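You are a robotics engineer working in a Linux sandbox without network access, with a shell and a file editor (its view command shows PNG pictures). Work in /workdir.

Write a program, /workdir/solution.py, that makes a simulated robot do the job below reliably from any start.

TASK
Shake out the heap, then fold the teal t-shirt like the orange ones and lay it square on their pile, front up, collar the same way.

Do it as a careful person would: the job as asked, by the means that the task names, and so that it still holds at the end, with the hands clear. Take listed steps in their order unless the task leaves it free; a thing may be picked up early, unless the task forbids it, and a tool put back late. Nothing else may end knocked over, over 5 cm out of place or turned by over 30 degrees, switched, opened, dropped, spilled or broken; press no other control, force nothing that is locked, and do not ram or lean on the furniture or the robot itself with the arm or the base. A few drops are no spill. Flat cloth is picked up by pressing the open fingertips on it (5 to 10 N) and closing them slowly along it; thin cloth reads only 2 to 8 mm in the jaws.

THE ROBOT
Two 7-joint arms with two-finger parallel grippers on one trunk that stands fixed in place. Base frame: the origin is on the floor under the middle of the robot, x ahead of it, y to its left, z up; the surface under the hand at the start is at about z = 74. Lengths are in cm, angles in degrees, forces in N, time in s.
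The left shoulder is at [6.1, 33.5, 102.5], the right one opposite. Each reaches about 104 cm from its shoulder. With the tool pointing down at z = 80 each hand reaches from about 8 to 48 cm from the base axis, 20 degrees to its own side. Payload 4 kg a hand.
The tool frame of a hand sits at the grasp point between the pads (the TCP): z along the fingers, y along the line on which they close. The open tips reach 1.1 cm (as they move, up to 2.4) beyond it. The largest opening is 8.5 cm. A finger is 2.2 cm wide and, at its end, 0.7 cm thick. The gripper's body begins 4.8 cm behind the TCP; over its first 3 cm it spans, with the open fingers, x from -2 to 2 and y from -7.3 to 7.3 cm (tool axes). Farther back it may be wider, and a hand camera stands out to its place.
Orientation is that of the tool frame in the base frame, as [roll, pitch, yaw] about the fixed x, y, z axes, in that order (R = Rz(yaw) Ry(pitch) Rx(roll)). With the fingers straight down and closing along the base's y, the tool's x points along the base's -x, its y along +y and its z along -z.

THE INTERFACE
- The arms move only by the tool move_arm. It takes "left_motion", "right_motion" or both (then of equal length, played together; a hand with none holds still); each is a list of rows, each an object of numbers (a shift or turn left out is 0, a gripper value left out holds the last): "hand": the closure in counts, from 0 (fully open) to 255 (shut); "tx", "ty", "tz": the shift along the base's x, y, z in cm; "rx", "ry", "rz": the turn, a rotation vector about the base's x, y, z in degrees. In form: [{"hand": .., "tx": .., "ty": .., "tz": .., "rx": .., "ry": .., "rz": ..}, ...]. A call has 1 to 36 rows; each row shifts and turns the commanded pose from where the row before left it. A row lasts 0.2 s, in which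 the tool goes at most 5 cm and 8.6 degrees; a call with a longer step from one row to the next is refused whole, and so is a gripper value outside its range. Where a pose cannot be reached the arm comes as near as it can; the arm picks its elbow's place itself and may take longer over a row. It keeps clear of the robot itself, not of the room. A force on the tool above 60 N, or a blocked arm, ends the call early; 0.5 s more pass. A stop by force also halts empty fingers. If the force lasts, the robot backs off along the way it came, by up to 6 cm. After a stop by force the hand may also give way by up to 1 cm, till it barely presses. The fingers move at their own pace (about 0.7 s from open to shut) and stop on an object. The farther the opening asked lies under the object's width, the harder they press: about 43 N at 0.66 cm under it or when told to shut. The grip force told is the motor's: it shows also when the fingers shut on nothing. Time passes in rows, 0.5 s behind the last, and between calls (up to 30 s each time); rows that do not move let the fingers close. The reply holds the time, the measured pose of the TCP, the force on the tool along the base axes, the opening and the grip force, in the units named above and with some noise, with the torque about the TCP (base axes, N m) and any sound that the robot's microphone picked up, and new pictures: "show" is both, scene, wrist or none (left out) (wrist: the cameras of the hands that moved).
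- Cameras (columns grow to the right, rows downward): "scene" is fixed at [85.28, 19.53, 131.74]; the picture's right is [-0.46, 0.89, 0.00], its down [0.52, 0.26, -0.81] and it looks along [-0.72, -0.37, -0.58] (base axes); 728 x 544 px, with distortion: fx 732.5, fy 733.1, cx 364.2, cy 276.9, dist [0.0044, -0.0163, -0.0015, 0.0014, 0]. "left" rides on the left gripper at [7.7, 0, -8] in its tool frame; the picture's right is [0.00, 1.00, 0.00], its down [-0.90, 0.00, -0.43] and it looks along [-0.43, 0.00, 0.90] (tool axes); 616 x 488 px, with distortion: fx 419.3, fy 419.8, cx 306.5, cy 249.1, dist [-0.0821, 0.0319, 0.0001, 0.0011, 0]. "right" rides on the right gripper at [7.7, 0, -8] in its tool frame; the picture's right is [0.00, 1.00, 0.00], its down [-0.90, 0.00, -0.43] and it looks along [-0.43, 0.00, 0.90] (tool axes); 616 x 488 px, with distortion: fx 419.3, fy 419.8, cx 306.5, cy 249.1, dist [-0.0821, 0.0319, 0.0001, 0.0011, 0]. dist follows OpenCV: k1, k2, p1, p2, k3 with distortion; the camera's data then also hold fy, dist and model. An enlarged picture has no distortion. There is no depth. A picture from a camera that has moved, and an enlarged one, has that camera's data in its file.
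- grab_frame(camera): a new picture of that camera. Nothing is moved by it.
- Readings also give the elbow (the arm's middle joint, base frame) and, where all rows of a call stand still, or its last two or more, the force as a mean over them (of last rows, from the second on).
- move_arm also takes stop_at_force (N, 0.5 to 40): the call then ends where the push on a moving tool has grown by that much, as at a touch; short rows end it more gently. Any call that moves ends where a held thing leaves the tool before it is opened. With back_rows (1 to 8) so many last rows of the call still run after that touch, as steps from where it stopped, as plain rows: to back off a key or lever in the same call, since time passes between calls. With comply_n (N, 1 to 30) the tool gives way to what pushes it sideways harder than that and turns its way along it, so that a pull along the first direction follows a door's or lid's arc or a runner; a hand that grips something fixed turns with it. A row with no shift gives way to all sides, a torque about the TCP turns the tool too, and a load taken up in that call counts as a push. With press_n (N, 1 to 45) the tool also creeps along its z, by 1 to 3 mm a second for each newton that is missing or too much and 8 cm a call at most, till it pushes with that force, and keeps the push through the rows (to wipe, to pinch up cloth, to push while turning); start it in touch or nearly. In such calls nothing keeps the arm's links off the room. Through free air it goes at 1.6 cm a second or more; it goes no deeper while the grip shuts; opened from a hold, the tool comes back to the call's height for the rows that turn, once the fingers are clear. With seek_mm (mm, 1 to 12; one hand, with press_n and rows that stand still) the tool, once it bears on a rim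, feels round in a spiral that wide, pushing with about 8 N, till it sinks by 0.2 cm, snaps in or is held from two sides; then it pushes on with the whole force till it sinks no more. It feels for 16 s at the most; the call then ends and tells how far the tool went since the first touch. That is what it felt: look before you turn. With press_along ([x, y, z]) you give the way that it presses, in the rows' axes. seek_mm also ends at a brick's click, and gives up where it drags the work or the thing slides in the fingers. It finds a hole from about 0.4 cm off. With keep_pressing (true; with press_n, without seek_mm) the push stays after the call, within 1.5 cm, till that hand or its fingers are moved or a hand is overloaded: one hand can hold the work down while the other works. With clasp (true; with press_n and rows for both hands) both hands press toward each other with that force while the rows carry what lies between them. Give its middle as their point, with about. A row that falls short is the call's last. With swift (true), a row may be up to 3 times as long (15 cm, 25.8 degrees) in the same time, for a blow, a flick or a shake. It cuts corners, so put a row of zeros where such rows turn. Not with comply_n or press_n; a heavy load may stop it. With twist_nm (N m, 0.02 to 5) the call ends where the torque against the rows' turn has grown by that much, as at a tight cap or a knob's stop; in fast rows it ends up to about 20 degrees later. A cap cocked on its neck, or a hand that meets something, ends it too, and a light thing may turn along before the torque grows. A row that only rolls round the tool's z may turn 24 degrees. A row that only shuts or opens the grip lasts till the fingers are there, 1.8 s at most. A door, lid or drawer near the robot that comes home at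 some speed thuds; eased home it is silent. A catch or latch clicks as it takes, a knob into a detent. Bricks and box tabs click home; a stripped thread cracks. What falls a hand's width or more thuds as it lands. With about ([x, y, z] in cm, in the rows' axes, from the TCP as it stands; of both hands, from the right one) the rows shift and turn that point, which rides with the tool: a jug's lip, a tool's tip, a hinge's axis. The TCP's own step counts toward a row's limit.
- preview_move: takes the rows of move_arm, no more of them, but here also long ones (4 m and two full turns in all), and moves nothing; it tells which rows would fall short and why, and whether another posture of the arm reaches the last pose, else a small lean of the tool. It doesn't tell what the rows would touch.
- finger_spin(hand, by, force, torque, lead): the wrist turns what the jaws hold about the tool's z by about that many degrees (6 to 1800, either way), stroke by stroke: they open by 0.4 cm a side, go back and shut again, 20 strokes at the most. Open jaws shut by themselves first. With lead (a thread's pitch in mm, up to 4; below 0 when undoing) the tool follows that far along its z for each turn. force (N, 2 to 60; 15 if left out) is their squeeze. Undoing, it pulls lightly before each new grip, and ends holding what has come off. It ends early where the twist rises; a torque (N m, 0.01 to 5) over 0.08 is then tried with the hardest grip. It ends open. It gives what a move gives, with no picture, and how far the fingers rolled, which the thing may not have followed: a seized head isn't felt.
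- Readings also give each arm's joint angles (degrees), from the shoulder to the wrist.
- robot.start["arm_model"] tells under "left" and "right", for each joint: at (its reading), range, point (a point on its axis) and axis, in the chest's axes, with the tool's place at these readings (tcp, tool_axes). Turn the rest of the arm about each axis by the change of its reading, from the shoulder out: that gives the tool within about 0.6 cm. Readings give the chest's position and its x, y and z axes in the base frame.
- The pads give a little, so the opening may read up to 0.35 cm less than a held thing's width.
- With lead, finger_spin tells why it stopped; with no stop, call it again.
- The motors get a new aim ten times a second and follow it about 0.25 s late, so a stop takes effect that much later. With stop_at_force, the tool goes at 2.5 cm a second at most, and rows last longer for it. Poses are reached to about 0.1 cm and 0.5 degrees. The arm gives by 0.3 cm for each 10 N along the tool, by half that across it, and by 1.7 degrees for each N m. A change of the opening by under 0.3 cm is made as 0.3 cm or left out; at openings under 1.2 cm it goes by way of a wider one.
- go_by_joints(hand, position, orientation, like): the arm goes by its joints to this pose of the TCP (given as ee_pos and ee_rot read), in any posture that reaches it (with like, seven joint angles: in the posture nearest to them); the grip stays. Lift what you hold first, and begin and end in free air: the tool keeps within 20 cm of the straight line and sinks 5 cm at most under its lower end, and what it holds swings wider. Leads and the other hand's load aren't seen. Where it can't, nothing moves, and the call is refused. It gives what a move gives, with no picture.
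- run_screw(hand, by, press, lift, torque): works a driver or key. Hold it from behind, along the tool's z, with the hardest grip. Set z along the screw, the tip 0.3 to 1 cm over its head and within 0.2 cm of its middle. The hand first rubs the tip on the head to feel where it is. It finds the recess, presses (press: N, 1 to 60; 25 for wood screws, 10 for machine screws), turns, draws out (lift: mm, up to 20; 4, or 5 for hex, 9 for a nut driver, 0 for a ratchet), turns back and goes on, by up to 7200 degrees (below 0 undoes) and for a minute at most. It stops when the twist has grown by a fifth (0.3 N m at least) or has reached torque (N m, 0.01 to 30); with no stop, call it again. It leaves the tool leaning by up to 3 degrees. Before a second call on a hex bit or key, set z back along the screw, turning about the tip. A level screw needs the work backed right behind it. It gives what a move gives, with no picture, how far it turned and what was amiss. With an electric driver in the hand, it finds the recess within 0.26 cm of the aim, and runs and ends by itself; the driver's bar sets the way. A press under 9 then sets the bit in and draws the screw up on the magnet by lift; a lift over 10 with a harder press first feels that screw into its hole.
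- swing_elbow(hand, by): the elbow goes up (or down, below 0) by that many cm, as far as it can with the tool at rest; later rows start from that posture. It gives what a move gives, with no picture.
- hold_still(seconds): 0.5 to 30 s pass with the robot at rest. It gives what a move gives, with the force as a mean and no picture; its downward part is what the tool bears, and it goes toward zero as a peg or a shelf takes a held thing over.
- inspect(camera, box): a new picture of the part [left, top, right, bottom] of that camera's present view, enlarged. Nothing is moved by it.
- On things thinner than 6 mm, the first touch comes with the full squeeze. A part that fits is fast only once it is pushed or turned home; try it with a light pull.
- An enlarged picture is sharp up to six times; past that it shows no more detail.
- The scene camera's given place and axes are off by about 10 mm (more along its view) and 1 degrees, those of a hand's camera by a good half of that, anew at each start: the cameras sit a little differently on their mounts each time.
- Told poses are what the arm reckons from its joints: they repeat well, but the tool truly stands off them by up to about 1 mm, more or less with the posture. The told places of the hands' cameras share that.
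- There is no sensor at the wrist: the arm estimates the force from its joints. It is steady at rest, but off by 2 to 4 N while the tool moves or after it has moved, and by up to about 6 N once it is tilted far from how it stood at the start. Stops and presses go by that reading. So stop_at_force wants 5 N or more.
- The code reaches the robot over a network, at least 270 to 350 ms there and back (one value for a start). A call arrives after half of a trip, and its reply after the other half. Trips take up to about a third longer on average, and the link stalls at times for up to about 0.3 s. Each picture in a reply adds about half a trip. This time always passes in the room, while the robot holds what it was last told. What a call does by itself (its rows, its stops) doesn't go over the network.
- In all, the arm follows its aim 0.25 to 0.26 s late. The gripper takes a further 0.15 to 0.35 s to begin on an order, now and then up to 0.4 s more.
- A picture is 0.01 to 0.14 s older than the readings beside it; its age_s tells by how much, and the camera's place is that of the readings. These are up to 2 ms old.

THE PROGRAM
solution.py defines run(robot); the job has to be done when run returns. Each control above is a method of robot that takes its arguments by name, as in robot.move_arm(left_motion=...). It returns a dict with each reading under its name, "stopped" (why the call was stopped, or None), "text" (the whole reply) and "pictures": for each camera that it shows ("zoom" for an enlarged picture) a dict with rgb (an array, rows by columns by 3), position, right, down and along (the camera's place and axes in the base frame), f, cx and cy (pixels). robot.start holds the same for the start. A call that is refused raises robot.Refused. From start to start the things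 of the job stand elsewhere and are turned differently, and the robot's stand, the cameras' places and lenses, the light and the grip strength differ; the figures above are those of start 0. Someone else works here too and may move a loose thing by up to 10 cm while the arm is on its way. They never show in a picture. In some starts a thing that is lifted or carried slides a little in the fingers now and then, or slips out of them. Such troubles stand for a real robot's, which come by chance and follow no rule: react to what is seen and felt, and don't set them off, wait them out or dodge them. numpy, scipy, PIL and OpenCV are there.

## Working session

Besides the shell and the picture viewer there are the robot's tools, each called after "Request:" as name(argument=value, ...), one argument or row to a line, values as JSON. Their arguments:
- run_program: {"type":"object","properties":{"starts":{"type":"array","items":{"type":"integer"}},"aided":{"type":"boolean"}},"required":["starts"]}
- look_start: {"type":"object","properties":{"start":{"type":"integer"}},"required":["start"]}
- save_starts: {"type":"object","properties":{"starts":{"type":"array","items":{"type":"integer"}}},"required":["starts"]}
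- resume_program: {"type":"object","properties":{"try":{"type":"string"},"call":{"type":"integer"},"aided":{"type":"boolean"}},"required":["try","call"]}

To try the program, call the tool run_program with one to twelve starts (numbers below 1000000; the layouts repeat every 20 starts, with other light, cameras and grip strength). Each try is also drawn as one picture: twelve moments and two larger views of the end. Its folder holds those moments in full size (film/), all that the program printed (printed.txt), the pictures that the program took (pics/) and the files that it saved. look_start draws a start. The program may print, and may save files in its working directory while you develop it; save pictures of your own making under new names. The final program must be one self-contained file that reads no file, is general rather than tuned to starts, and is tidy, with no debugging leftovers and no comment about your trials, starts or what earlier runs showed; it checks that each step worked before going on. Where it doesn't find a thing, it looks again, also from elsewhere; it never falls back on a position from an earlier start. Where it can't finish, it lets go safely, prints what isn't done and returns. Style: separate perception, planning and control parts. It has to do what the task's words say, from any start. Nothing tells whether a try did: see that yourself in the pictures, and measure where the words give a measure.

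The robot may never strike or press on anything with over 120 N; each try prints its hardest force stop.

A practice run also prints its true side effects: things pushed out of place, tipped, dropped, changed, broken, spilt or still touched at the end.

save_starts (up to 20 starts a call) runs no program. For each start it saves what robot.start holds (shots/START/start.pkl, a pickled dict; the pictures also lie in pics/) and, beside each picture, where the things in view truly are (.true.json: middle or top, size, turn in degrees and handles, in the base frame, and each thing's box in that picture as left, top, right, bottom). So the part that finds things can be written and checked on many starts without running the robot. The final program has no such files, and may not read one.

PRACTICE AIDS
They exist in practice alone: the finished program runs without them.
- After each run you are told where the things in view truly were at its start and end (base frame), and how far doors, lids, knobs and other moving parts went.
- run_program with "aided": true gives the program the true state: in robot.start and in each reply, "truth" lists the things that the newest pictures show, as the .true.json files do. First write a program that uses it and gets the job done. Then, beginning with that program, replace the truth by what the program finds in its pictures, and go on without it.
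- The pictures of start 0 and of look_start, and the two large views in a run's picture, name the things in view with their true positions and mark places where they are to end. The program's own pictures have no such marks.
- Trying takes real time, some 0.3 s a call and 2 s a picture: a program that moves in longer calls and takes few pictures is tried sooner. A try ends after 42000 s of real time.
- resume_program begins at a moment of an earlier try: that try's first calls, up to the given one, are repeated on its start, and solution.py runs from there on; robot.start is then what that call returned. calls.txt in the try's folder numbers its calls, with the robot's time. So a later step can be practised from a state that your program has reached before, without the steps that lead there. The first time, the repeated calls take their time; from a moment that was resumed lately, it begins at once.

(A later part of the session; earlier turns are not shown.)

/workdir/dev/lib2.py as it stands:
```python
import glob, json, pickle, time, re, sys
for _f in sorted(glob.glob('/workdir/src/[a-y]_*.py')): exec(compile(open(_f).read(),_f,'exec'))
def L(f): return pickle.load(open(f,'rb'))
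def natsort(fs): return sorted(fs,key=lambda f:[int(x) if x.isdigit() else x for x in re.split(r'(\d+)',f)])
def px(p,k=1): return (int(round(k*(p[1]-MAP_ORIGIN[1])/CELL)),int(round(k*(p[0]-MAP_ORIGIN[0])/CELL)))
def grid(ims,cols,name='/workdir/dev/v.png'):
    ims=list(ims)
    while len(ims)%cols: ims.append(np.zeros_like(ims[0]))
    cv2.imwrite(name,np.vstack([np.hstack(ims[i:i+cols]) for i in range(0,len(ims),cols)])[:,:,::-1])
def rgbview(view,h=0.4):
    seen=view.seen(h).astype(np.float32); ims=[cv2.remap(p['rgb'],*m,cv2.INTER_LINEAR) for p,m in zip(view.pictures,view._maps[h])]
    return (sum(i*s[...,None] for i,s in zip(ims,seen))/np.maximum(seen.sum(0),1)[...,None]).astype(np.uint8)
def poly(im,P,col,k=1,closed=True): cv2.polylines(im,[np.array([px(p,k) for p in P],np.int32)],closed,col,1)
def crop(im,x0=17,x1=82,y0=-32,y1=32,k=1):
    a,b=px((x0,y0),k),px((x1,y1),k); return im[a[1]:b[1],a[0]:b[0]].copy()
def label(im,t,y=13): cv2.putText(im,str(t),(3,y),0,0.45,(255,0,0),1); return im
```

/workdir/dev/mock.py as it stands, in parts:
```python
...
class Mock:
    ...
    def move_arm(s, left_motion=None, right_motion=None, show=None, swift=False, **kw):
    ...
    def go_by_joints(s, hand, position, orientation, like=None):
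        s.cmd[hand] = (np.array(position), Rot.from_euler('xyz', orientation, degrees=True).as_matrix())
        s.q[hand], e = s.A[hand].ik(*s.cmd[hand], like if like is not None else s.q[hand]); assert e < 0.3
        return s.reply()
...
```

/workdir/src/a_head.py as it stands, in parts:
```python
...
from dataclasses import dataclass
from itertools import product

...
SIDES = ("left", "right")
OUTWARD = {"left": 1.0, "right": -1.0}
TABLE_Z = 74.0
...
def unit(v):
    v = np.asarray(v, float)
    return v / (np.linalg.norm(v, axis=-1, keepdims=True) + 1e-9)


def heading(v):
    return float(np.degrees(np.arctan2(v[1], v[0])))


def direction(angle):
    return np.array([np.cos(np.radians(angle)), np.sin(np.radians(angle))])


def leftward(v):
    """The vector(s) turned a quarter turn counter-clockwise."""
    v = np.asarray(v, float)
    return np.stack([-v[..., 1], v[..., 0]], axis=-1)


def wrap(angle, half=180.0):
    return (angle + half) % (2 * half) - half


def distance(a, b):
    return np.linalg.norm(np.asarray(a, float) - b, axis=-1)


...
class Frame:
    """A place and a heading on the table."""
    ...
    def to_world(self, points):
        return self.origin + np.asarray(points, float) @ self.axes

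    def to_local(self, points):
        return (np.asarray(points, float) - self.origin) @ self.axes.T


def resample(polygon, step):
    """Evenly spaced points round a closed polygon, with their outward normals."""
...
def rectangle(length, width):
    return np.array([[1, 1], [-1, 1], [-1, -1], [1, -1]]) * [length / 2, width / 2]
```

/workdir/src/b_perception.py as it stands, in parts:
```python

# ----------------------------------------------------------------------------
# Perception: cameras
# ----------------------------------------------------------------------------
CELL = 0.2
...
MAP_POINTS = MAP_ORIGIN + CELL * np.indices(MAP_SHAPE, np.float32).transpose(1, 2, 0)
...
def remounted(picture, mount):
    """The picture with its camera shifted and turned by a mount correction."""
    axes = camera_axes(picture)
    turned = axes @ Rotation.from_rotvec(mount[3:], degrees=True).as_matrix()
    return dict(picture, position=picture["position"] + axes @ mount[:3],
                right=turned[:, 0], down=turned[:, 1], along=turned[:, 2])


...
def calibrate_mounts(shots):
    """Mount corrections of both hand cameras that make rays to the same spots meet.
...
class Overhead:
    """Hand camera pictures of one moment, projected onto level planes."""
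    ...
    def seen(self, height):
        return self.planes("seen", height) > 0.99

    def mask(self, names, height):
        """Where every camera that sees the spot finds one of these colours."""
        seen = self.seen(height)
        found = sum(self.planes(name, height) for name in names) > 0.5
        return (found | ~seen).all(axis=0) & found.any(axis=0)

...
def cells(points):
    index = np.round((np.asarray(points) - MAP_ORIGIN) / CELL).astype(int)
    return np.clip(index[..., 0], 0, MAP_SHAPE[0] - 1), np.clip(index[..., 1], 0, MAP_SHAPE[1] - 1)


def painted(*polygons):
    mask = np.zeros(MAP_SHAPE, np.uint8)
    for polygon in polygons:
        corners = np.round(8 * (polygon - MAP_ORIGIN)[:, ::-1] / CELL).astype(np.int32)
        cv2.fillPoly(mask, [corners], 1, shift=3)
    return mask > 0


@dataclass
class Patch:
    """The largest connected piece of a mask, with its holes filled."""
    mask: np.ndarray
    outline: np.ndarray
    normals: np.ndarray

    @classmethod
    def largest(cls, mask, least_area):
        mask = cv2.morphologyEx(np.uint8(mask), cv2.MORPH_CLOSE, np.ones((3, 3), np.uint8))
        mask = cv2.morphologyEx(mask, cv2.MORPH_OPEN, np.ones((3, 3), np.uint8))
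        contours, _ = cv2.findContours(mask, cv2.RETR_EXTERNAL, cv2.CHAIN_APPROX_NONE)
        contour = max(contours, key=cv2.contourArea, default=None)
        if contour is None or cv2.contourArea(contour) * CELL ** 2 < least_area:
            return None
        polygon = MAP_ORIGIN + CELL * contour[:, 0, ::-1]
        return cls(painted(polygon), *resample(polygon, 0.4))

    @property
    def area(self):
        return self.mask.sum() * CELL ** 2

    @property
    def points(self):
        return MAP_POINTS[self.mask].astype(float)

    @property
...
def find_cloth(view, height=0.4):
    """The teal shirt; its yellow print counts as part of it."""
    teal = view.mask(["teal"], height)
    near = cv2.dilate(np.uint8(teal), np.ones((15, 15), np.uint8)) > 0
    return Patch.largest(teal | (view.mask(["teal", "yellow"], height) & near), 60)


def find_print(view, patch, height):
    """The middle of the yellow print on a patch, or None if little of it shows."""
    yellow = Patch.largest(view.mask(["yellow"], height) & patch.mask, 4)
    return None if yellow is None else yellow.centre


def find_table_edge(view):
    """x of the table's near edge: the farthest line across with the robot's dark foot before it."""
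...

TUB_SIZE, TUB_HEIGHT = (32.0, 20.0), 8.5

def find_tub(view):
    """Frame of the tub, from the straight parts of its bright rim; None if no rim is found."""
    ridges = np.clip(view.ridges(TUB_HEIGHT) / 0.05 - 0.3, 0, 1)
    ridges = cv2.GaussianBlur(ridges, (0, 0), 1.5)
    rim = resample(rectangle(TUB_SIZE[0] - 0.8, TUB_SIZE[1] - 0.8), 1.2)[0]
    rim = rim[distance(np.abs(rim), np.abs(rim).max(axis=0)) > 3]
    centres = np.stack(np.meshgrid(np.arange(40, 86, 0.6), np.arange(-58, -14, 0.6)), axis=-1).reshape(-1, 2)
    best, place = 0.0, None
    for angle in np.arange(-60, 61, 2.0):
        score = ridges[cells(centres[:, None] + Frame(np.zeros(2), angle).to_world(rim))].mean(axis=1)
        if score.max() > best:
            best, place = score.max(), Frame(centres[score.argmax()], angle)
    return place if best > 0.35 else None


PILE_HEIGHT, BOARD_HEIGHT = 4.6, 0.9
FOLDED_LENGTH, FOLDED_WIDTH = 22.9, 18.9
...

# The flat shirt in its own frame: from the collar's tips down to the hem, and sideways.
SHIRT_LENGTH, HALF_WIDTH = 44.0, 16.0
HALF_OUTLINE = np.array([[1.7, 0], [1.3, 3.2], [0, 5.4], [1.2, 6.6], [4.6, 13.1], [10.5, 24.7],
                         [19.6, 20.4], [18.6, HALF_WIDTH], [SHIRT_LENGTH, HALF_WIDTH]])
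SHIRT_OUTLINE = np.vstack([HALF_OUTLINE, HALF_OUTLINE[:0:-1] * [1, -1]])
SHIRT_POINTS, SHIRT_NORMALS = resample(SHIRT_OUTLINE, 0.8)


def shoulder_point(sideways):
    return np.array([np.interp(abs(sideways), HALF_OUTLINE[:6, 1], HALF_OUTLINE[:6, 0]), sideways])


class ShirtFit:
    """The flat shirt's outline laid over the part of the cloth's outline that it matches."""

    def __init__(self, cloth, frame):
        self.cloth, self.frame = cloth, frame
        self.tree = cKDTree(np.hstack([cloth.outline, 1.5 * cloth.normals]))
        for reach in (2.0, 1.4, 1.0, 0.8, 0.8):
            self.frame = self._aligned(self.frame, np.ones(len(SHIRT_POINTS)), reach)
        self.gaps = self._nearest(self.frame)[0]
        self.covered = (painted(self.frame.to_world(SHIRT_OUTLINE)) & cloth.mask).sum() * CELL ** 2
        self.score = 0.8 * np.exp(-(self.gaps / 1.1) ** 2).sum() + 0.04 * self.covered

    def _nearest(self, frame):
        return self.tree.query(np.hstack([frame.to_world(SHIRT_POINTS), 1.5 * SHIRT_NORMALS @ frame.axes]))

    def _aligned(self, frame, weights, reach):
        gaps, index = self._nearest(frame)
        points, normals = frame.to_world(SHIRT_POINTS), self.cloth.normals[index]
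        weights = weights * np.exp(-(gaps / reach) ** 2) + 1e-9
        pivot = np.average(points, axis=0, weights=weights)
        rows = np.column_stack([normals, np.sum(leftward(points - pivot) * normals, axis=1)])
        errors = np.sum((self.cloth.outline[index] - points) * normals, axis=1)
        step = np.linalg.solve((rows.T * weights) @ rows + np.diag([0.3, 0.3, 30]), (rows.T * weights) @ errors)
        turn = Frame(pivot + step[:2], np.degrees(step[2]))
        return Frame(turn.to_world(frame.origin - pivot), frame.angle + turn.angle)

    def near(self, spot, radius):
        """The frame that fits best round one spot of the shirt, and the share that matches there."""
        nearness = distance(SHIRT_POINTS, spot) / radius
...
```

View /workdir/runs/005_start1/film.png

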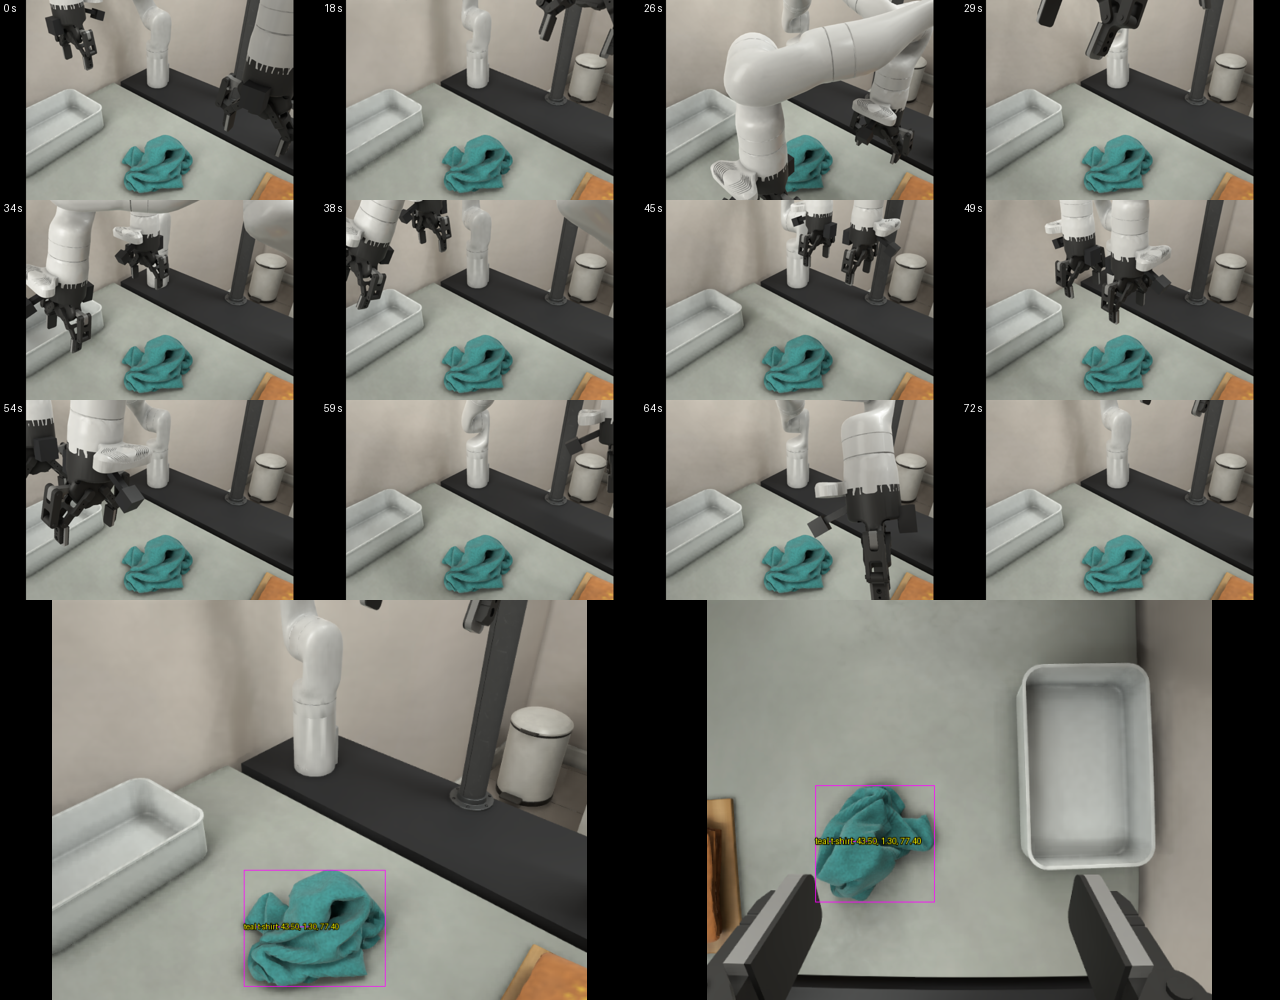

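```bash
cd /workdir; python - <<'EOF'
s=open('src/a_head.py').read()
s=s.replace("from itertools import product","from itertools import permutations, product")
open('src/a_head.py','w').write(s)
s=open('src/b_perception.py').read()
a=s.index('TUB_SIZE, TUB_HEIGHT'); 
s=s[:a]+'''@dataclass
class Box:
    """A rectangle on the table, and how high the thing on it is."""
    frame: Frame
    size: np.ndarray
    height: float = 0.0

    @classmethod
    def around(cls, points, height=0.0):
        """The smallest box round points, headed along its length."""
        centre, size, angle = cv2.minAreaRect(np.float32(points))
        return cls(Frame(np.array(centre), angle + 90 * (size[1] > size[0])), np.array(sorted(size)[::-1]), height)

    @property
    def corners(self):
        return self.frame.to_world(rectangle(*self.size))

    def gap(self, xy, height=0.0):
        """Distance of points from the box; below zero inside it."""
        level = np.abs(self.frame.to_local(xy)) - self.size / 2
        beyond = np.dstack(np.broadcast_arrays(level[..., 0], level[..., 1], height - self.height))
        gaps = np.linalg.norm(np.maximum(beyond, 0), axis=-1) + np.minimum(beyond.max(axis=-1), 0)
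        return gaps.reshape(level.shape[:-1])


'''+s[a:]
s=s.replace('''    """Frame of the tub, from the straight parts of its bright rim; None if no rim is found."""''','''    """The tub, from the straight parts of its bright rim; None if no rim is found."""''')
s=s.replace("TUB_SIZE, TUB_HEIGHT = (32.0, 20.0), 8.5","TUB_SIZE, TUB_HEIGHT = np.array([32.0, 20.0]), 8.5")
s=s.replace("rectangle(TUB_SIZE[0] - 0.8, TUB_SIZE[1] - 0.8)","rectangle(*(TUB_SIZE - 0.8))")
s=s.replace("    return place if best > 0.35 else None","    return Box(place, TUB_SIZE, TUB_HEIGHT) if best > 0.3 else None")
a=s.index('PILE_HEIGHT, BOARD_HEIGHT'); b=s.index('# ----------------------------------------------------------------------------\n# Perception: the shirt')
s=s[:a]+'''PILE_HEIGHT, BOARD_HEIGHT = 4.8, 0.9
FOLDED_SIZE = np.array([22.9, 18.9])


def find_coloured(view, colour, height):
    """What shows of the board ("warm") or the pile ("orange") on the plane of its top."""
    return Patch.largest(view.mask([colour, "yellow"], height) & (MAP_POINTS[..., 0] > 15), 80)


def folded_shirt(view, patch, height):
    """Box of a folded shirt, headed from its print to its collar; None if no print shows."""
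    box, sun = Box.around(patch.outline, height), find_print(view, patch, height)
    if sun is None:
        return None
    toward = heading(box.frame.origin - sun)
    quarters = round(wrap(toward - box.frame.angle) / 90)
    return Box(Frame(box.frame.origin, wrap(box.frame.angle + 90 * quarters)), np.roll(box.size, quarters), height)


def find_pile(view):
    """The top shirt of the orange pile; None if not all of it shows."""
    top = find_coloured(view, "orange", PILE_HEIGHT - 0.8)
    pile = top and folded_shirt(view, top, PILE_HEIGHT)
    return pile if pile and np.abs(pile.size - FOLDED_SIZE).max() < 2.5 else None


class Room:
    """What stands round the work place, as last seen."""

    def __init__(self, table_edge):
        self.table_edge = table_edge
        self.things = {}

    def update(self, view):
        tub = find_tub(view)
        if tub:
            self.things["tub"] = tub
        for colour, height in (("warm", BOARD_HEIGHT), ("orange", PILE_HEIGHT)):
            patch, known = find_coloured(view, colour, height), self.things.get(colour)
            if patch and (known is None or np.mean(known.gap(patch.outline) > 1.2) > 0.1):
                self.things[colour] = Box.around(patch.outline, height)

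    @property
    def wall(self):
        """The y that the table surely reaches to on the right."""
        return min(-43.0, self.things["tub"].corners[:, 1].min()) if "tub" in self.things else -43.0

    def clearance(self, balls, without=()):
        """Free room round each ball (x, y, height above the table, radius)."""
        gaps = [box.gap(balls[..., :2], balls[..., 2]) for name, box in self.things.items() if name not in without]
        return np.min([*gaps, balls[..., 1] - self.wall], axis=0) - balls[..., 3]


'''+s[b:]
a=s.index('# The flat shirt in its own frame')
s=s[:a]+'''# The flat shirt in its own frame: from the collar's tips down to the hem, and sideways.
SHIRT_LENGTH, HALF_WIDTH = 44.0, 16.0
HALF_OUTLINE = np.array([[1.7, 0], [1.3, 3.2], [0, 5.4], [1.2, 6.6], [4.6, 13.1], [10.5, 24.7],
                         [19.6, 20.4], [18.6, HALF_WIDTH], [SHIRT_LENGTH, HALF_WIDTH]])
SHIRT_OUTLINE = np.vstack([HALF_OUTLINE, HALF_OUTLINE[:0:-1] * [1, -1]])
SHIRT_POINTS, SHIRT_NORMALS = resample(SHIRT_OUTLINE, 0.8)
TELLING = np.where(SHIRT_POINTS[:, 0] < 4.6, 1.6, 1.0)
CUFF = np.array([14.6, 22.75])
HEM_CORNER = HALF_OUTLINE[-1]


def mirrored(point, flank):
    """A point of the shirt on its flank +1 or -1."""
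    return np.asarray(point, float) * [1, flank]


def edge_point(cloth, near, outward, span):
    """Where the line through a point leaves the cloth, if within span of that point."""
    line = near + np.arange(span, -span, -0.1)[:, None] * direction(outward)
    inside = cloth.mask[cells(line)]
    return None if inside[0] or not inside.any() else line[inside.argmax()]


def find_tips(cloth):
    """Points that stick out of the cloth, with the heading in which they do; farthest out first."""
    reach = distance(cloth.outline, cloth.centre)
    tips = []
    for index in np.argsort(-reach):
        tip = cloth.outline[index]
        if all(distance(tip, other) > 6 for other, _ in tips):
            tips.append(tip_at(cloth, tip))
    return tips


def tip_at(cloth, point):
    """The nearest point of the cloth's outline and the heading in which it sticks out."""
    tip, points = cloth.outline[distance(cloth.outline, point).argmin()], cloth.points
    return tip, heading(tip - points[distance(points, tip) < 4].mean(axis=0))


def find_ends(cloth):
    """The two tips of the cloth that lie farthest apart."""
    apart = distance(cloth.outline[:, None], cloth.outline)
    return [tip_at(cloth, cloth.outline[index]) for index in np.unravel_index(apart.argmax(), apart.shape)]


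class ShirtFit:
    """The flat shirt's outline laid over the part of the cloth's outline that it matches."""

    def __init__(self, cloth, frame):
        self.cloth, self.frame = cloth, frame
        self.tree = cKDTree(np.hstack([cloth.outline, 1.5 * cloth.normals]))
        for reach in (2.0, 1.4, 1.0, 0.8, 0.8):
            self.frame = self._aligned(self.frame, TELLING, reach)
        self.gaps = self._nearest(self.frame)[0]
        self.covered = (painted(self.frame.to_world(SHIRT_OUTLINE)) & cloth.mask).sum() * CELL ** 2
        self.score = 0.8 * np.exp(-(self.gaps / 1.1) ** 2) @ TELLING + 0.04 * self.covered

    def _nearest(self, frame):
        return self.tree.query(np.hstack([frame.to_world(SHIRT_POINTS), 1.5 * SHIRT_NORMALS @ frame.axes]))

    def _aligned(self, frame, weights, reach):
        gaps, index = self._nearest(frame)
        points, normals = frame.to_world(SHIRT_POINTS), self.cloth.normals[index]
        weights = weights * np.exp(-(gaps / reach) ** 2) + 1e-9
        pivot = np.average(points, axis=0, weights=weights)
        rows = np.column_stack([normals, np.sum(leftward(points - pivot) * normals, axis=1)])
        errors = np.sum((self.cloth.outline[index] - points) * normals, axis=1)
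        step = np.linalg.solve((rows.T * weights) @ rows + np.diag([0.3, 0.3, 30]), (rows.T * weights) @ errors)
        turn = Frame(pivot + step[:2], np.degrees(step[2]))
        return Frame(turn.to_world(frame.origin - pivot), wrap(frame.angle + turn.angle))

    def near(self, spot, radius):
        """The frame that fits best round one spot of the shirt, and the share that matches there."""
        nearness = distance(SHIRT_POINTS, spot) / radius
        frame = self.frame
        for reach in (2.0, 1.2, 0.8):
            frame = self._aligned(frame, np.exp(-(nearness / 1.6) ** 2), reach)
        return frame, float(np.mean(self._nearest(frame)[0][nearness < 1] < 0.9))

    @property
    def flat(self):
        """Whether the whole outline is that of the shirt lying open."""
        return np.mean(self.gaps < 1.6) > 0.93 and self.cloth.area - self.covered < 60

    def hem_corners(self):
        """The hem's corners that lie open, as tips."""
        found = [(*self.near(mirrored(HEM_CORNER, flank), 9), flank) for flank in (1, -1)]
        return [tip_at(self.cloth, frame.to_world(mirrored(HEM_CORNER, flank)))
                for frame, share, flank in sorted(found, key=lambda item: -item[1]) if share > 0.75]

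    def flank(self, flank):
        """Edge points at the cuff and by the hem of one flank and how well it shows, or None."""
        outward = self.frame.angle + 90 * flank
        frame, cuff_share = self.near(mirrored(CUFF, flank), 9)
        cuff = edge_point(self.cloth, frame.to_world(mirrored(CUFF, flank)), outward, 2.5)
        frame, hem_share = self.near(mirrored(HEM_CORNER - [6, 0], flank), 12)
        seam = [edge_point(self.cloth, frame.to_world([down, flank * HALF_WIDTH]), outward, 2.5)
                for down in np.arange(SHIRT_LENGTH - 0.5, 33, -0.5)]
        hems = [upper for lower, upper in zip(seam, seam[3:]) if lower is not None and upper is not None]
        if cuff is None or not hems or cuff_share < 0.55:
            return None
        return np.array([cuff, hems[0]]), cuff_share + hem_share

    @classmethod
    def best(cls, cloth):
        """Try the outline at all places along the cloth's own, and keep the best."""
        tree = cKDTree(np.hstack([cloth.outline, 2.5 * cloth.normals]))
        points, normals = SHIRT_POINTS[::4], SHIRT_NORMALS[::4]
        frames = []
        for i, j in product(range(0, len(cloth.outline), 5), range(0, len(points), 2)):
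            frame = Frame(np.zeros(2), heading(cloth.normals[i]) - heading(normals[j]))
            frames.append(Frame(cloth.outline[i] - frame.to_world(points[j]), frame.angle))
        laid = np.array([np.hstack([f.to_world(points), 2.5 * normals @ f.axes]) for f in frames])
        gaps = tree.query(laid, distance_upper_bound=4.0)[0]
        starts = []
        for index in np.argsort(-np.exp(-(gaps / 2.0) ** 2) @ TELLING[::4])[:200]:
            frame = frames[index]
            if all(distance(frame.origin, f.origin) > 3 or abs(wrap(frame.angle - f.angle)) > 12 for f in starts):
                starts.append(frame)
        return max((cls(cloth, frame) for frame in starts[:20]), key=lambda fit: fit.score)


def fold_edge(fit, flank):
    """How far out a folded flank's edge lies, from the shoulder down to the hem."""
    points = fit.frame.to_local(fit.cloth.outline)
    bands = [points[np.abs(points[:, 0] - down) < 2, 1] * flank for down in np.arange(7, SHIRT_LENGTH - 1, 3.5)]
    return np.array([band.max(initial=0) for band in bands])
'''
open('src/b_perception.py','w').write(s)
EOF
cat > src/c_arms.py <<'EOF'


# ----------------------------------------------------------------------------
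# Planning: from fingertip tracks to poses of the hands
# ----------------------------------------------------------------------------
# A waypoint is (x, y, fingertip height, heading of the closing line, wished lean x and y).
# A pose is (x, y, z of the TCP, yaw of the hand's camera, lean x and y); the lean is
# the angle by which the fingers point along x and y instead of straight down.

SHOULDERS = {side: np.array([6.0, 33.5 * OUTWARD[side], 102.5]) for side in SIDES}
UPPER_ARM, FOREARM, HAND, FINGERTIP = 42.1, 31.4, 31.0, 2.3
FULLY_OPEN, RELEASE_OPENING = 8.5, 3.0
LEAN_CHANGES = np.array(list(product(np.arange(-70, 71, 2.0), repeat=2)))

LOOK_POSES = {side: np.array([47, 15 * OUTWARD[side], 126, 0, 25, 0.0]) for side in SIDES}
REST_POSES = {side: np.array([44, 31 * OUTWARD[side], 124, 0, 20, 0.0]) for side in SIDES}


def waypoint(xy, height, across, lean=(0, 0)):
    return np.array([*xy, height, across, *lean], float)


def tilting(lean):
    lean = np.asarray(lean)
    return Rotation.from_rotvec(np.stack([lean[..., 1], -lean[..., 0], 0 * lean[..., 0]], axis=-1), degrees=True)


def rotation_of(pose):
    return tilting(pose[4:]) * Rotation.from_euler("xz", [180, pose[3]], degrees=True)


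def pose_of(position, angles, yaw_near):
    """The pose for a TCP reading, with its yaw taken nearest to yaw_near."""
    rotation = Rotation.from_euler("xyz", angles, degrees=True)
    fingers = rotation.apply([0, 0, 1])
    lean = np.degrees(np.arccos(np.clip(-fingers[2], -1, 1))) * unit(fingers[:2])
    yaw = heading((tilting(lean).inv() * rotation).apply([1, 0, 0]))
    return np.array([*position, yaw_near + wrap(yaw - yaw_near), *lean])


def reaching(side, point, pinching):
    """The pose for a waypoint that leans as little more than wished as the arm needs, or None.

    A pinch leans about its closing line if it can, so that both fingertips touch.
    """
    leans = point[4:] + LEAN_CHANGES
    fingers = tilting(leans).apply([0, 0, -1])
    tcp = np.array([*point[:2], TABLE_Z + point[2]]) - FINGERTIP * fingers
    wrist = tcp - HAND * fingers - SHOULDERS[side]
    span = np.linalg.norm(wrist, axis=1)
    along = (span ** 2 + UPPER_ARM ** 2 - FOREARM ** 2) / (2 * span)
    raised = unit([0, 0, 1] - unit(wrist) * unit(wrist)[:, 2:])
    elbow = along[:, None] * unit(wrist) + np.sqrt(np.maximum(UPPER_ARM ** 2 - along ** 2, 0))[:, None] * raised
    bend = np.degrees(np.arccos(np.clip(np.sum(unit(wrist - elbow) * fingers, axis=1), -1, 1)))
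    cost = np.sum(LEAN_CHANGES ** 2, axis=1) + 8 * pinching * (LEAN_CHANGES @ direction(point[3])) ** 2
    cost[(span > 71) | (span < 27) | (bend > 104) | (np.linalg.norm(leans, axis=1) > 70)] = np.inf
    best = cost.argmin()
    return np.array([*tcp[best], point[3], *leans[best]]) if np.isfinite(cost[best]) else None


def gripper_balls(pose, opening):
    """Balls (x, y, height above the table, radius) that cover a gripper and its camera."""
    finger = [[0, opening / 2 + 0.1, 1.4, 0.9], [0, opening / 2 + 1.0, -1.8, 1.3],
              [0, 3.9 + 0.2 * opening, -6.0, 1.7], [7.7, 3.3, -8.5, 2.2]]
    balls = np.array([*finger, *(np.array(finger) * [1, -1, 1, 1]), [7.7, 0, -8.5, 2.2], [0, 0, -11, 4.2]])
    return np.column_stack([pose[:3] + rotation_of(pose).apply(balls[:, :3]) - [0, 0, TABLE_Z], balls[:, 3]])


@dataclass
class Handling:
    """One piece of work on the cloth: a track of waypoints for each hand that takes part.

    A track begins where the hand pinches. The hand opens before the last two waypoints.
    """
    name: str
    tracks: np.ndarray
    opening: float = 4.2
    thickness: float = 0.4
    shake_at: int = None
    onto: tuple = ()


@dataclass
class Plan:
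    """A handling with a hand and its poses chosen for each track."""
    handling: Handling
    poses: dict

    def step(self, index):
        return {side: poses[index] for side, poses in self.poses.items()}

    def steps(self, start, stop=None):
        return [self.step(index) for index in range(self.handling.tracks.shape[1])[start:stop]]

    def above(self, height):
        """The poses so high over the pinch."""
        return {side: pose + [0, 0, height, 0, 0, 0] for side, pose in self.step(0).items()}


def track_poses(side, track, handling, room):
    """Cost and poses of each way round in which a hand can follow a track freely."""
    poses = [reaching(side, point, index == 0) for index, point in enumerate(track)]
    if any(pose is None for pose in poses):
        return
    poses = np.array(poses)
    if abs(poses[0, 4:] @ direction(track[0, 3]) - track[0, 4:] @ direction(track[0, 3])) > 12:
        return
    bearings = np.array([heading(pose - np.pad(SHOULDERS[side], (0, 3))) for pose in poses])
    openings = [handling.opening] + [0.5] * (len(track) - 4) + [RELEASE_OPENING] * 3
    for turn in (-450, -270, -90, 90, 270, 450):
        turned = poses + [0, 0, 0, turn, 0, 0]
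        wrist_roll = OUTWARD[side] * (turned[:, 3] - bearings)
        if wrist_roll.min() < -165 or wrist_roll.max() > 158:
            continue
        way = [(turned[0] + [0, 0, height, 0, 0, 0], handling.opening) for height in (0, 3, 6)]
        for start, end, opening in zip(turned, turned[1:], openings[1:]):
            way += [(pose, opening) for pose in np.linspace(start, end, 4)[1:] if pose[2] < TABLE_Z + 16]
        balls = np.array([gripper_balls(pose, opening) for pose, opening in way])
        if room.clearance(balls, handling.onto).min() > 0.3 and balls[0, [0, 4], 0].min() > room.table_edge + 0.4:
            yield np.abs(wrist_roll).max() / 10 + np.abs(poses[:, 4:] - track[:, 4:]).max(axis=0).sum(), turned


def plans_for(handling, room):
    """The ways in which the hands can do a handling without crossing, easiest first."""
    found = []
    for sides in permutations(SIDES, len(handling.tracks)):
        if len(sides) == 2:
            apart = unit((handling.tracks[0] - handling.tracks[1])[:, :2]) * OUTWARD[sides[0]]
            if apart[:, 1].min() < -0.45:
                continue
        choices = [list(track_poses(side, track, handling, room)) for side, track in zip(sides, handling.tracks)]
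        for choice in product(*choices):
            costs, poses = zip(*choice)
            found.append((sum(costs), Plan(handling, dict(zip(sides, poses)))))
    return [plan for _, plan in sorted(found, key=lambda item: item[0])]


def passage(start, end):
    """Steps from one pair of poses to another, on which the hands go round each other."""
    end = {**start, **end}
    middle = {side: (start[side] + end[side]) / 2 for side in SIDES}
    apart = (middle["left"] - middle["right"])[:2]
    spacing = max(distance(poses["left"][:2], poses["right"][:2]) for poses in (start, end))
    widening = max(0.0, spacing + 4 - np.linalg.norm(apart)) / 2 if spacing < 45 else 0.0
    for side in SIDES:
        middle[side][:2] += OUTWARD[side] * widening * unit(apart)
    return [middle, end]
EOF
cat > src/d_handlings.py <<'EOF'


# ----------------------------------------------------------------------------
# Planning: what the fingertips do with the cloth
# ----------------------------------------------------------------------------

OPENING = 4.2           # of the jaws as they come down astride an edge
OUTSIDE = 0.8           # from that edge to the outer finger
TIP_OPENING = 3.4       # the same for a tip, where less cloth is to be caught
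SWEEP = 1.5             # the opening hand goes on by this much, so that the edge falls flat
FOLD_LEAN = 35.0
FOLD_LOOP = 0.5         # a fold's outer edge lies this far inside its mirror line
HANG_HEIGHT = 60.0


def pinch_at(edge, outward, opening=OPENING, lean=(0, 0)):
    """The waypoint at which open jaws stand astride an edge."""
    return waypoint(edge - (opening / 2 - OUTSIDE) * direction(outward), 0, outward, lean)


def letting_go(point, way, sweep):
    """The waypoints on which an opened hand leaves the cloth that it laid along way."""
    return [point + [*(sweep * way), 0.2, 0, 0, 0], point + [*(sweep * way), 12, 0, 0, 0]]


def footprint(outline, pinches):
    """Balls that cover a cloth's outline and the grippers at its (edge, outward) pinches."""
    balls = [[*point, 1.6, 0.0] for point in resample(outline, 2.5)[0]]
    for edge, outward in pinches:
        xy = pinch_at(np.array(edge), outward)[:2]
        balls += list(gripper_balls(np.array([*xy, TABLE_Z + FINGERTIP, outward + 90, 0, 0]), OPENING)[[0, 1, 2, 4, 5, 6]])
    return np.array(balls)


def roomiest(room, balls, angles):
    """The frame near the robot in which a footprint keeps clearest of everything."""
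    places = np.array(list(product(np.arange(0, 13.0), np.arange(-36, 12.0))))
    best, place = -np.inf, None
    for angle in angles:
        turned = Frame(np.zeros(2), angle).to_world(balls[:, :2])
        origins = places + [room.table_edge + 2.5 - turned[:, 0].min(), 0]
        laid = np.dstack([origins[:, None] + turned, np.broadcast_to(balls[:, 2:], (len(origins), len(balls), 2))])
        crowding = np.log(np.exp(-room.clearance(laid) / 1.5).sum(axis=1) + 0.1)
        score = -1.5 * crowding - 0.25 * places[:, 0]
        if score.max() > best:
            best, place = score.max(), Frame(origins[score.argmax()], angle)
    return place


def draping(depth, level=0.0):
    """Distance still to go and height, as cloth that hangs so deep is laid down on a level."""
    return [(depth + 3, depth + 9 + level), (depth + 1, depth + level), (depth - 8, depth - 5 + level),
            (8, 12 + level), (2, 3.5 + level), (0, 1.0 + level)]


def lay_tracks(pinches, centre, turn, way, profile, slack=0.0):
    """Tracks that lift two pinched points, turn them together and lay the cloth along way."""
    pinches = np.array(pinches)
    start = pinches[:, :2].mean(axis=0)
    spread = pinches[:, :2] - start
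    spread -= slack / 2 * unit(spread)
    hanging, top = centre - profile[0][0] * way, profile[0][1]
    course = [(start + share * (hanging - start), share * turn, height)
              for share, height in ((0, pinches[0, 2] + 7), (0.3, 0.6 * top), (0.65, 0.9 * top))]
    course += [(centre - ahead * way, turn, height) for ahead, height in profile]
    return [[pinch] + [waypoint(Frame(place, angle).to_world(offset), height, pinch[3] + angle)
                       for place, angle, height in course] for pinch, offset in zip(pinches, spread)]


def turns_to(angle):
    """Both ways of turning by an angle, the shorter first."""
    return [wrap(angle), wrap(angle) - 360 * np.sign(wrap(angle))]


def hang_and_trail(room, tips, thickness):
    """Hang the cloth from a tip, shake it and trail it on the table, so that its lowest tip lies free."""
    length = 52.0
    trail = np.array([[0, 1], [25, 8], [length + 3, 5], [length + 3, -5], [25, -8], [0, -1]])
    place = roomiest(room, footprint(trail, [((0, 0), 180), ((length, 0), 0)]), (30, 40, 50))
    way = -direction(place.angle)
    for tip, outward in tips:
        pinch = pinch_at(tip, outward)
        across = outward + wrap(heading(way) - outward, 90)
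        track = [pinch, pinch + [0, 0, 14, 0, 0, 0], waypoint(place.origin - 38 * way, HANG_HEIGHT, across)]
        track += [waypoint(place.origin - ahead * way, height, across)
                  for ahead, height in ((length + 3, length - 4), (9, 14), (2, 2.0))]
        yield Handling("shake out", np.array([track + letting_go(track[-1], way, SWEEP)]),
                       thickness=thickness, shake_at=2)


def stretch_and_lay(room, ends):
    """Lift two far ends, shake the cloth between them and lay it toward the robot."""
    half, depth = distance(ends[0][0], ends[1][0]) / 2, 29.0
    shape = np.array([[0, half], [16, half - 3], [depth, 10], [depth, -10], [16, 3 - half], [0, -half]])
    place = roomiest(room, footprint(shape, [((0, half), 90), ((0, -half), -90)]), (-20, -10, 0, 10))
    pinches = [pinch_at(tip, outward, TIP_OPENING) for tip, outward in ends]
    turn = wrap(place.angle + 90 - heading(pinches[0] - pinches[1]), 90)
    way = -direction(place.angle)
    profile = [(depth + 3, depth + 18)] + draping(depth)[1:]
    tracks = lay_tracks(pinches, place.origin, turn, way, profile, slack=TIP_OPENING)
    tracks = [track + letting_go(track[-1], direction(track[-1][3]), SWEEP) for track in tracks]
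    yield Handling("stretch", np.array(tracks), TIP_OPENING, thickness=1.0, shake_at=4)


def shirt_place(room):
    """Where the open shirt is to lie, collar toward the robot, with room to fold it."""
    pinches = [(mirrored(spot, flank), 90 * flank) for spot in (CUFF, HEM_CORNER - [2, 0]) for flank in (1, -1)]
    return roomiest(room, footprint(SHIRT_OUTLINE, pinches), np.arange(-12, 21, 4.0))


def lay_by_flank(room, edges, flank, flip):
    """Lift the shirt by the cuff and the hem of one flank and lay it open, flipped or not."""
    place, target = shirt_place(room), -flank if flip else flank
    along = heading(edges[1] - edges[0])
    pinches = [pinch_at(edge, along + 90 * flank) for edge in edges]
    cuff, hem = place.to_world([mirrored(CUFF, target), mirrored(HEM_CORNER - [2, 0], target)])
    way = target * leftward(unit(hem - cuff))
    centre = cuff + unit(hem - cuff) * distance(*edges) / 2 - (OPENING - OUTSIDE) * way
    for turn in turns_to(heading(hem - cuff) - along):
        tracks = lay_tracks(pinches, centre, turn, way, draping(44.0))
        tracks = [track + letting_go(track[-1], way, SWEEP) for track in tracks]
        yield Handling("lay open", np.array(tracks), thickness=0.7)


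def fold_track(edge, outward, crease, pull, opening, level, lean, sweep):
    """Pinch an edge, pull the cloth out by pull and turn the edge over a crease so far inside it."""
    pinch, out = pinch_at(edge, outward, opening), direction(outward)
    radius = crease - (opening - OUTSIDE)
    middle = pinch[:2] + (pull - radius) * out
    track = [pinch, waypoint(middle + radius * out, 0.8, outward)]
    for angle in (45, 90, 135, 180):
        along, up = direction(angle)
        height = max(0.7 * radius, level + 0.8) * up if angle < 100 else level + max(0.7 * radius - level, 0.8) * up
        track.append(waypoint(middle + radius * along * out, height, outward, lean * min(angle / 135, 1) * out))
    return track + letting_go(track[-1], -out, sweep)


def fold_flank(frame, edges, flank, half_width, pull):
    """Turn one flank, sleeve and all, over onto the shirt's back."""
    creases = flank * frame.to_local(edges)[:, 1] - half_width - FOLD_LOOP
    tracks = [fold_track(edge, frame.angle + 90 * flank, crease, pull, OPENING, 1.9, FOLD_LEAN, 3.5)
              for edge, crease in zip(edges, creases)]
    return Handling("fold a flank", np.array(tracks))


def fold_in_half(fit):
    """Turn the shoulders over onto the hem."""
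    middle = (fold_edge(fit, 1).mean() - fold_edge(fit, -1).mean()) / 2
    hem = edge_point(fit.cloth, fit.frame.to_world([SHIRT_LENGTH, middle]), fit.frame.angle, 4)
    for half_spacing in (7.2, 7.8):
        edges = [edge_point(fit.cloth, fit.frame.to_world([2, middle + flank * half_spacing]), fit.frame.angle + 180, 4)
                 for flank in (1, -1)]
        if hem is None or any(edge is None for edge in edges):
            return
        creases = fit.frame.to_local(hem)[0] / 2 - fit.frame.to_local(edges)[:, 0]
        tracks = [fold_track(edge, fit.frame.angle + 180, crease, 0, 5.2, 2.2, 0, 4.5) for edge, crease in zip(edges, creases)]
        yield Handling("fold in half", np.array(tracks), 5.2, thickness=1.0)


def carry_to_pile(cloth, packet, pile):
    """Lift the folded shirt by its fold and drape it on the pile, collar end first."""
    opening, outward, way = 5.2, packet.frame.angle + 180, -direction(pile.frame.angle)
    bite = opening - OUTSIDE
    for half_spacing in (6.8, 7.6):
        edges = [edge_point(cloth, packet.frame.to_world([-packet.size[0] / 2, flank * half_spacing]), outward, 4)
                 for flank in (1, -1)]
        if any(edge is None for edge in edges):
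            return
        pinches = [pinch_at(edge, outward, opening) + [0, 0, packet.height - FOLDED_HEIGHT, 0, 0, 0] for edge in edges]
        centre = pile.frame.origin + (packet.size[0] / 2 - bite) * way
        depth, level = packet.size[0] - bite, pile.height + 0.8
        profile = [(depth + 4, depth + level + 6), (depth + 2, depth + level), (depth - 5, depth + level - 4),
                   (2, level + 3.5), (0, level + 1.0)]
        tracks = lay_tracks(pinches, centre, wrap(pile.frame.angle - packet.frame.angle), way, profile)
        tracks = [track + letting_go(track[-1], way, 3.5) for track in tracks]
        yield Handling("carry to the pile", np.array(tracks), opening, thickness=2.2, onto=("orange",))


FOLDED_HEIGHT = 2.0
EOF
cat > src/e_control.py <<'EOF'


# ----------------------------------------------------------------------------
# Control
# ----------------------------------------------------------------------------

BRISK, STEADY, SLOW = 4.8, 3.2, 1.3     # cm a row
ROWS_A_CALL = 36
PINCH_FORCE = 7.0
EMPTY_JAWS = 0.08
OUTWARD_POSTURE = [12, 10, -12, 65, 10, 80, -20]


class Interrupted(Exception):
    """A move was stopped, fell short or lost the cloth."""


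def closure(opening):
    return round(255 * (1 - opening / FULLY_OPEN))


class Hands:
    """Moves both arms through poses and tells when that went wrong."""

    def __init__(self, robot):
        self.robot, self.state = robot, robot.start
        self.yaws = {side: 0.0 for side in SIDES}

    def poses(self):
        return {side: pose_of(self.state[side + "_ee_pos"], self.state[side + "_ee_rot"], self.yaws[side])
                for side in SIDES}

    def face_outward(self):
        """Go to the postures in which the wrists can roll far both ways."""
        for side in SIDES:
            pose = LOOK_POSES[side] + [0, 8 * OUTWARD[side], -4, 0, 0, 0]
            angles = rotation_of(pose).as_euler("xyz", degrees=True)
            self.state = self.robot.go_by_joints(hand=side, position=pose[:3].tolist(), orientation=angles.tolist(),
                                                 like=OUTWARD_POSTURE)

    def _course(self, legs, turn_a_row):
        """The poses of both hands after each row, for (step, cm a row) legs; the present ones first."""
        course = [self.poses()]
        for step, pace in legs:
            start, end = course[-1], {**course[-1], **step}
            changes = np.array([end[side] - start[side] for side in SIDES])
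            count = max(1, np.linalg.norm(changes[:, :3], axis=1).max() / pace,
                        np.linalg.norm(changes[:, 3:], axis=1).max() / turn_a_row)
            for share in np.linspace(0, 1, int(np.ceil(count)) + 1)[1:]:
                course.append({side: start[side] + share * change for side, change in zip(SIDES, changes)})
        return course

    @staticmethod
    def _rows(course, side):
        rows = []
        for start, end in zip(course, course[1:]):
            turn = (rotation_of(end[side]) * rotation_of(start[side]).inv()).as_rotvec(degrees=True)
            rows.append(dict(zip(("tx", "ty", "tz", "rx", "ry", "rz"), map(float, [*(end[side] - start[side])[:3], *turn]))))
        return rows

    def _play(self, rows, **options):
        self.state = self.robot.move_arm(**{side + "_motion": motion for side, motion in rows.items()}, **options)
        if self.state["stopped"]:
            raise Interrupted(self.state["stopped"])

    def _grip(self, sides, opening):
        self._play({side: [{"hand": closure(opening)}] for side in sides})

    def move(self, legs, opening=None, **options):
        """Go through (step, cm a row) legs, setting the jaws on the way, and check the arrival."""
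        course = self._course(legs, 8.0)
        sides = [side for side in SIDES if any(side in step for step, _ in legs)]
        while len(course) > 1:
            part, course = course[:ROWS_A_CALL + 1], course[ROWS_A_CALL:]
            rows = {side: self._rows(part, side) for side in sides}
            if opening is not None:
                rows = {side: [dict(row, hand=closure(opening)) for row in motion] for side, motion in rows.items()}
            self.yaws = {side: (part[0][side][3] + part[-1][side][3]) / 2 for side in SIDES}
            self._play(rows, **(options if len(course) < 2 else {}))
            self.yaws = {side: part[-1][side][3] for side in SIDES}
            if max(distance(self.poses()[side][:3], part[-1][side][:3]) for side in sides) > 1.5:
                raise Interrupted("a hand fell short")

    def pictures_from(self, poses):
        """Open the hands, go to poses and take the hand cameras' pictures at rest."""
        self.move([(step, BRISK) for step in [*passage(self.poses(), poses), poses]], FULLY_OPEN, show="wrist")
        return {side: self.state["pictures"][side] for side in poses}

    def _approach(self, plan):
        return passage(self.poses(), {**REST_POSES, **plan.above(13)})

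    def can_do(self, plan):
        """Whether the robot's own preview lets both arms through a plan and back."""
        steps = [*self._approach(plan), *plan.steps(0)]
        steps += passage({**REST_POSES, **steps[-1]}, LOOK_POSES)
        course = self._course([(step, 100.0) for step in steps], 100.0)
        for part in (course, course[:-2]):
            try:
                reply = self.robot.preview_move(**{side + "_motion": self._rows(part, side) for side in SIDES})
                return "fall short" not in reply["text"]
            except self.robot.Refused:
                continue
        return False

    def _check_hold(self, sides):
        for side in sides:
            if self.state[side + "_gripper_width"] < EMPTY_JAWS:
                raise Interrupted(f"the {side} hand holds nothing")

    def _pinch(self, plan):
        handling = plan.handling
        legs = [(step, BRISK) for step in self._approach(plan)] + [(plan.above(handling.thickness + 0.3), SLOW)]
        self.move(legs, handling.opening)
        self._play({side: [{}, {"hand": 255}] for side in plan.poses}, press_n=PINCH_FORCE)
        self._check_hold(plan.poses)

    def _carry(self, steps):
        low = [min(pose[2] for pose in step.values()) < TABLE_Z + 8 for step in steps]
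        self.move([(step, STEADY if slow else BRISK) for step, slow in zip(steps, low)])
        self._check_hold(steps[0])

    def _shake(self, sides):
        self._play({side: [{"tz": -12}, {"tz": 12}] * 2 + [{}] for side in sides}, swift=True)

    def perform(self, plan):
        """Pinch, carry and let go as planned."""
        shake_at = plan.handling.shake_at
        self._pinch(plan)
        if shake_at:
            self._carry(plan.steps(1, shake_at + 1))
            self._shake(plan.poses)
        self._carry(plan.steps((shake_at or 0) + 1, -2))
        self._grip(plan.poses, RELEASE_OPENING)
        self.move(list(zip(plan.steps(-2), (SLOW, BRISK))))

    def let_go(self):
        """After a mishap: open the jaws and rise clear of everything on the table."""
        for _ in range(3):
            try:
                self._grip(SIDES, RELEASE_OPENING + 1.5)
                risen = {side: pose + [0, 0, max(0.0, TABLE_Z + 20 - pose[2]), 0, 0, 0] for side, pose in self.poses().items()}
                return self.move([(risen, STEADY)])
            except Interrupted:
                continue
EOF
cat > src/f_task.py <<'EOF'


# ----------------------------------------------------------------------------
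# The job
# ----------------------------------------------------------------------------

MOST_HANDLINGS = 40
CALIBRATION_VIEWS = [(48, 20, 106, -55, 6, -8), (52, 18, 108, 50, 0, 0), (48, 20, 116, -20, 38, -14)]


class GiveUp(Exception):
    """The job can't be finished."""


class Job:
    """Looks, chooses the next handling, has it done and looks again."""

    def __init__(self, robot):
        self.hands = Hands(robot)
        self.shots = [(side, robot.start["pictures"][side]) for side in SIDES]
        self.mounts = self.room = self.view = self.cloth = None
        self.handlings = 0

    def overhead(self, poses):
        pictures = self.hands.pictures_from(poses)
        return Overhead(remounted(picture, self.mounts[side]) for side, picture in pictures.items())

    def look(self, height=0.4):
        self.view = self.overhead(LOOK_POSES)
        self.room.update(self.view)
        self.cloth = find_cloth(self.view, height)
        if self.cloth is None:
            raise GiveUp("the teal shirt is nowhere to be seen")

    def look_at_pile(self):
        place = self.room.things["orange"].frame.origin
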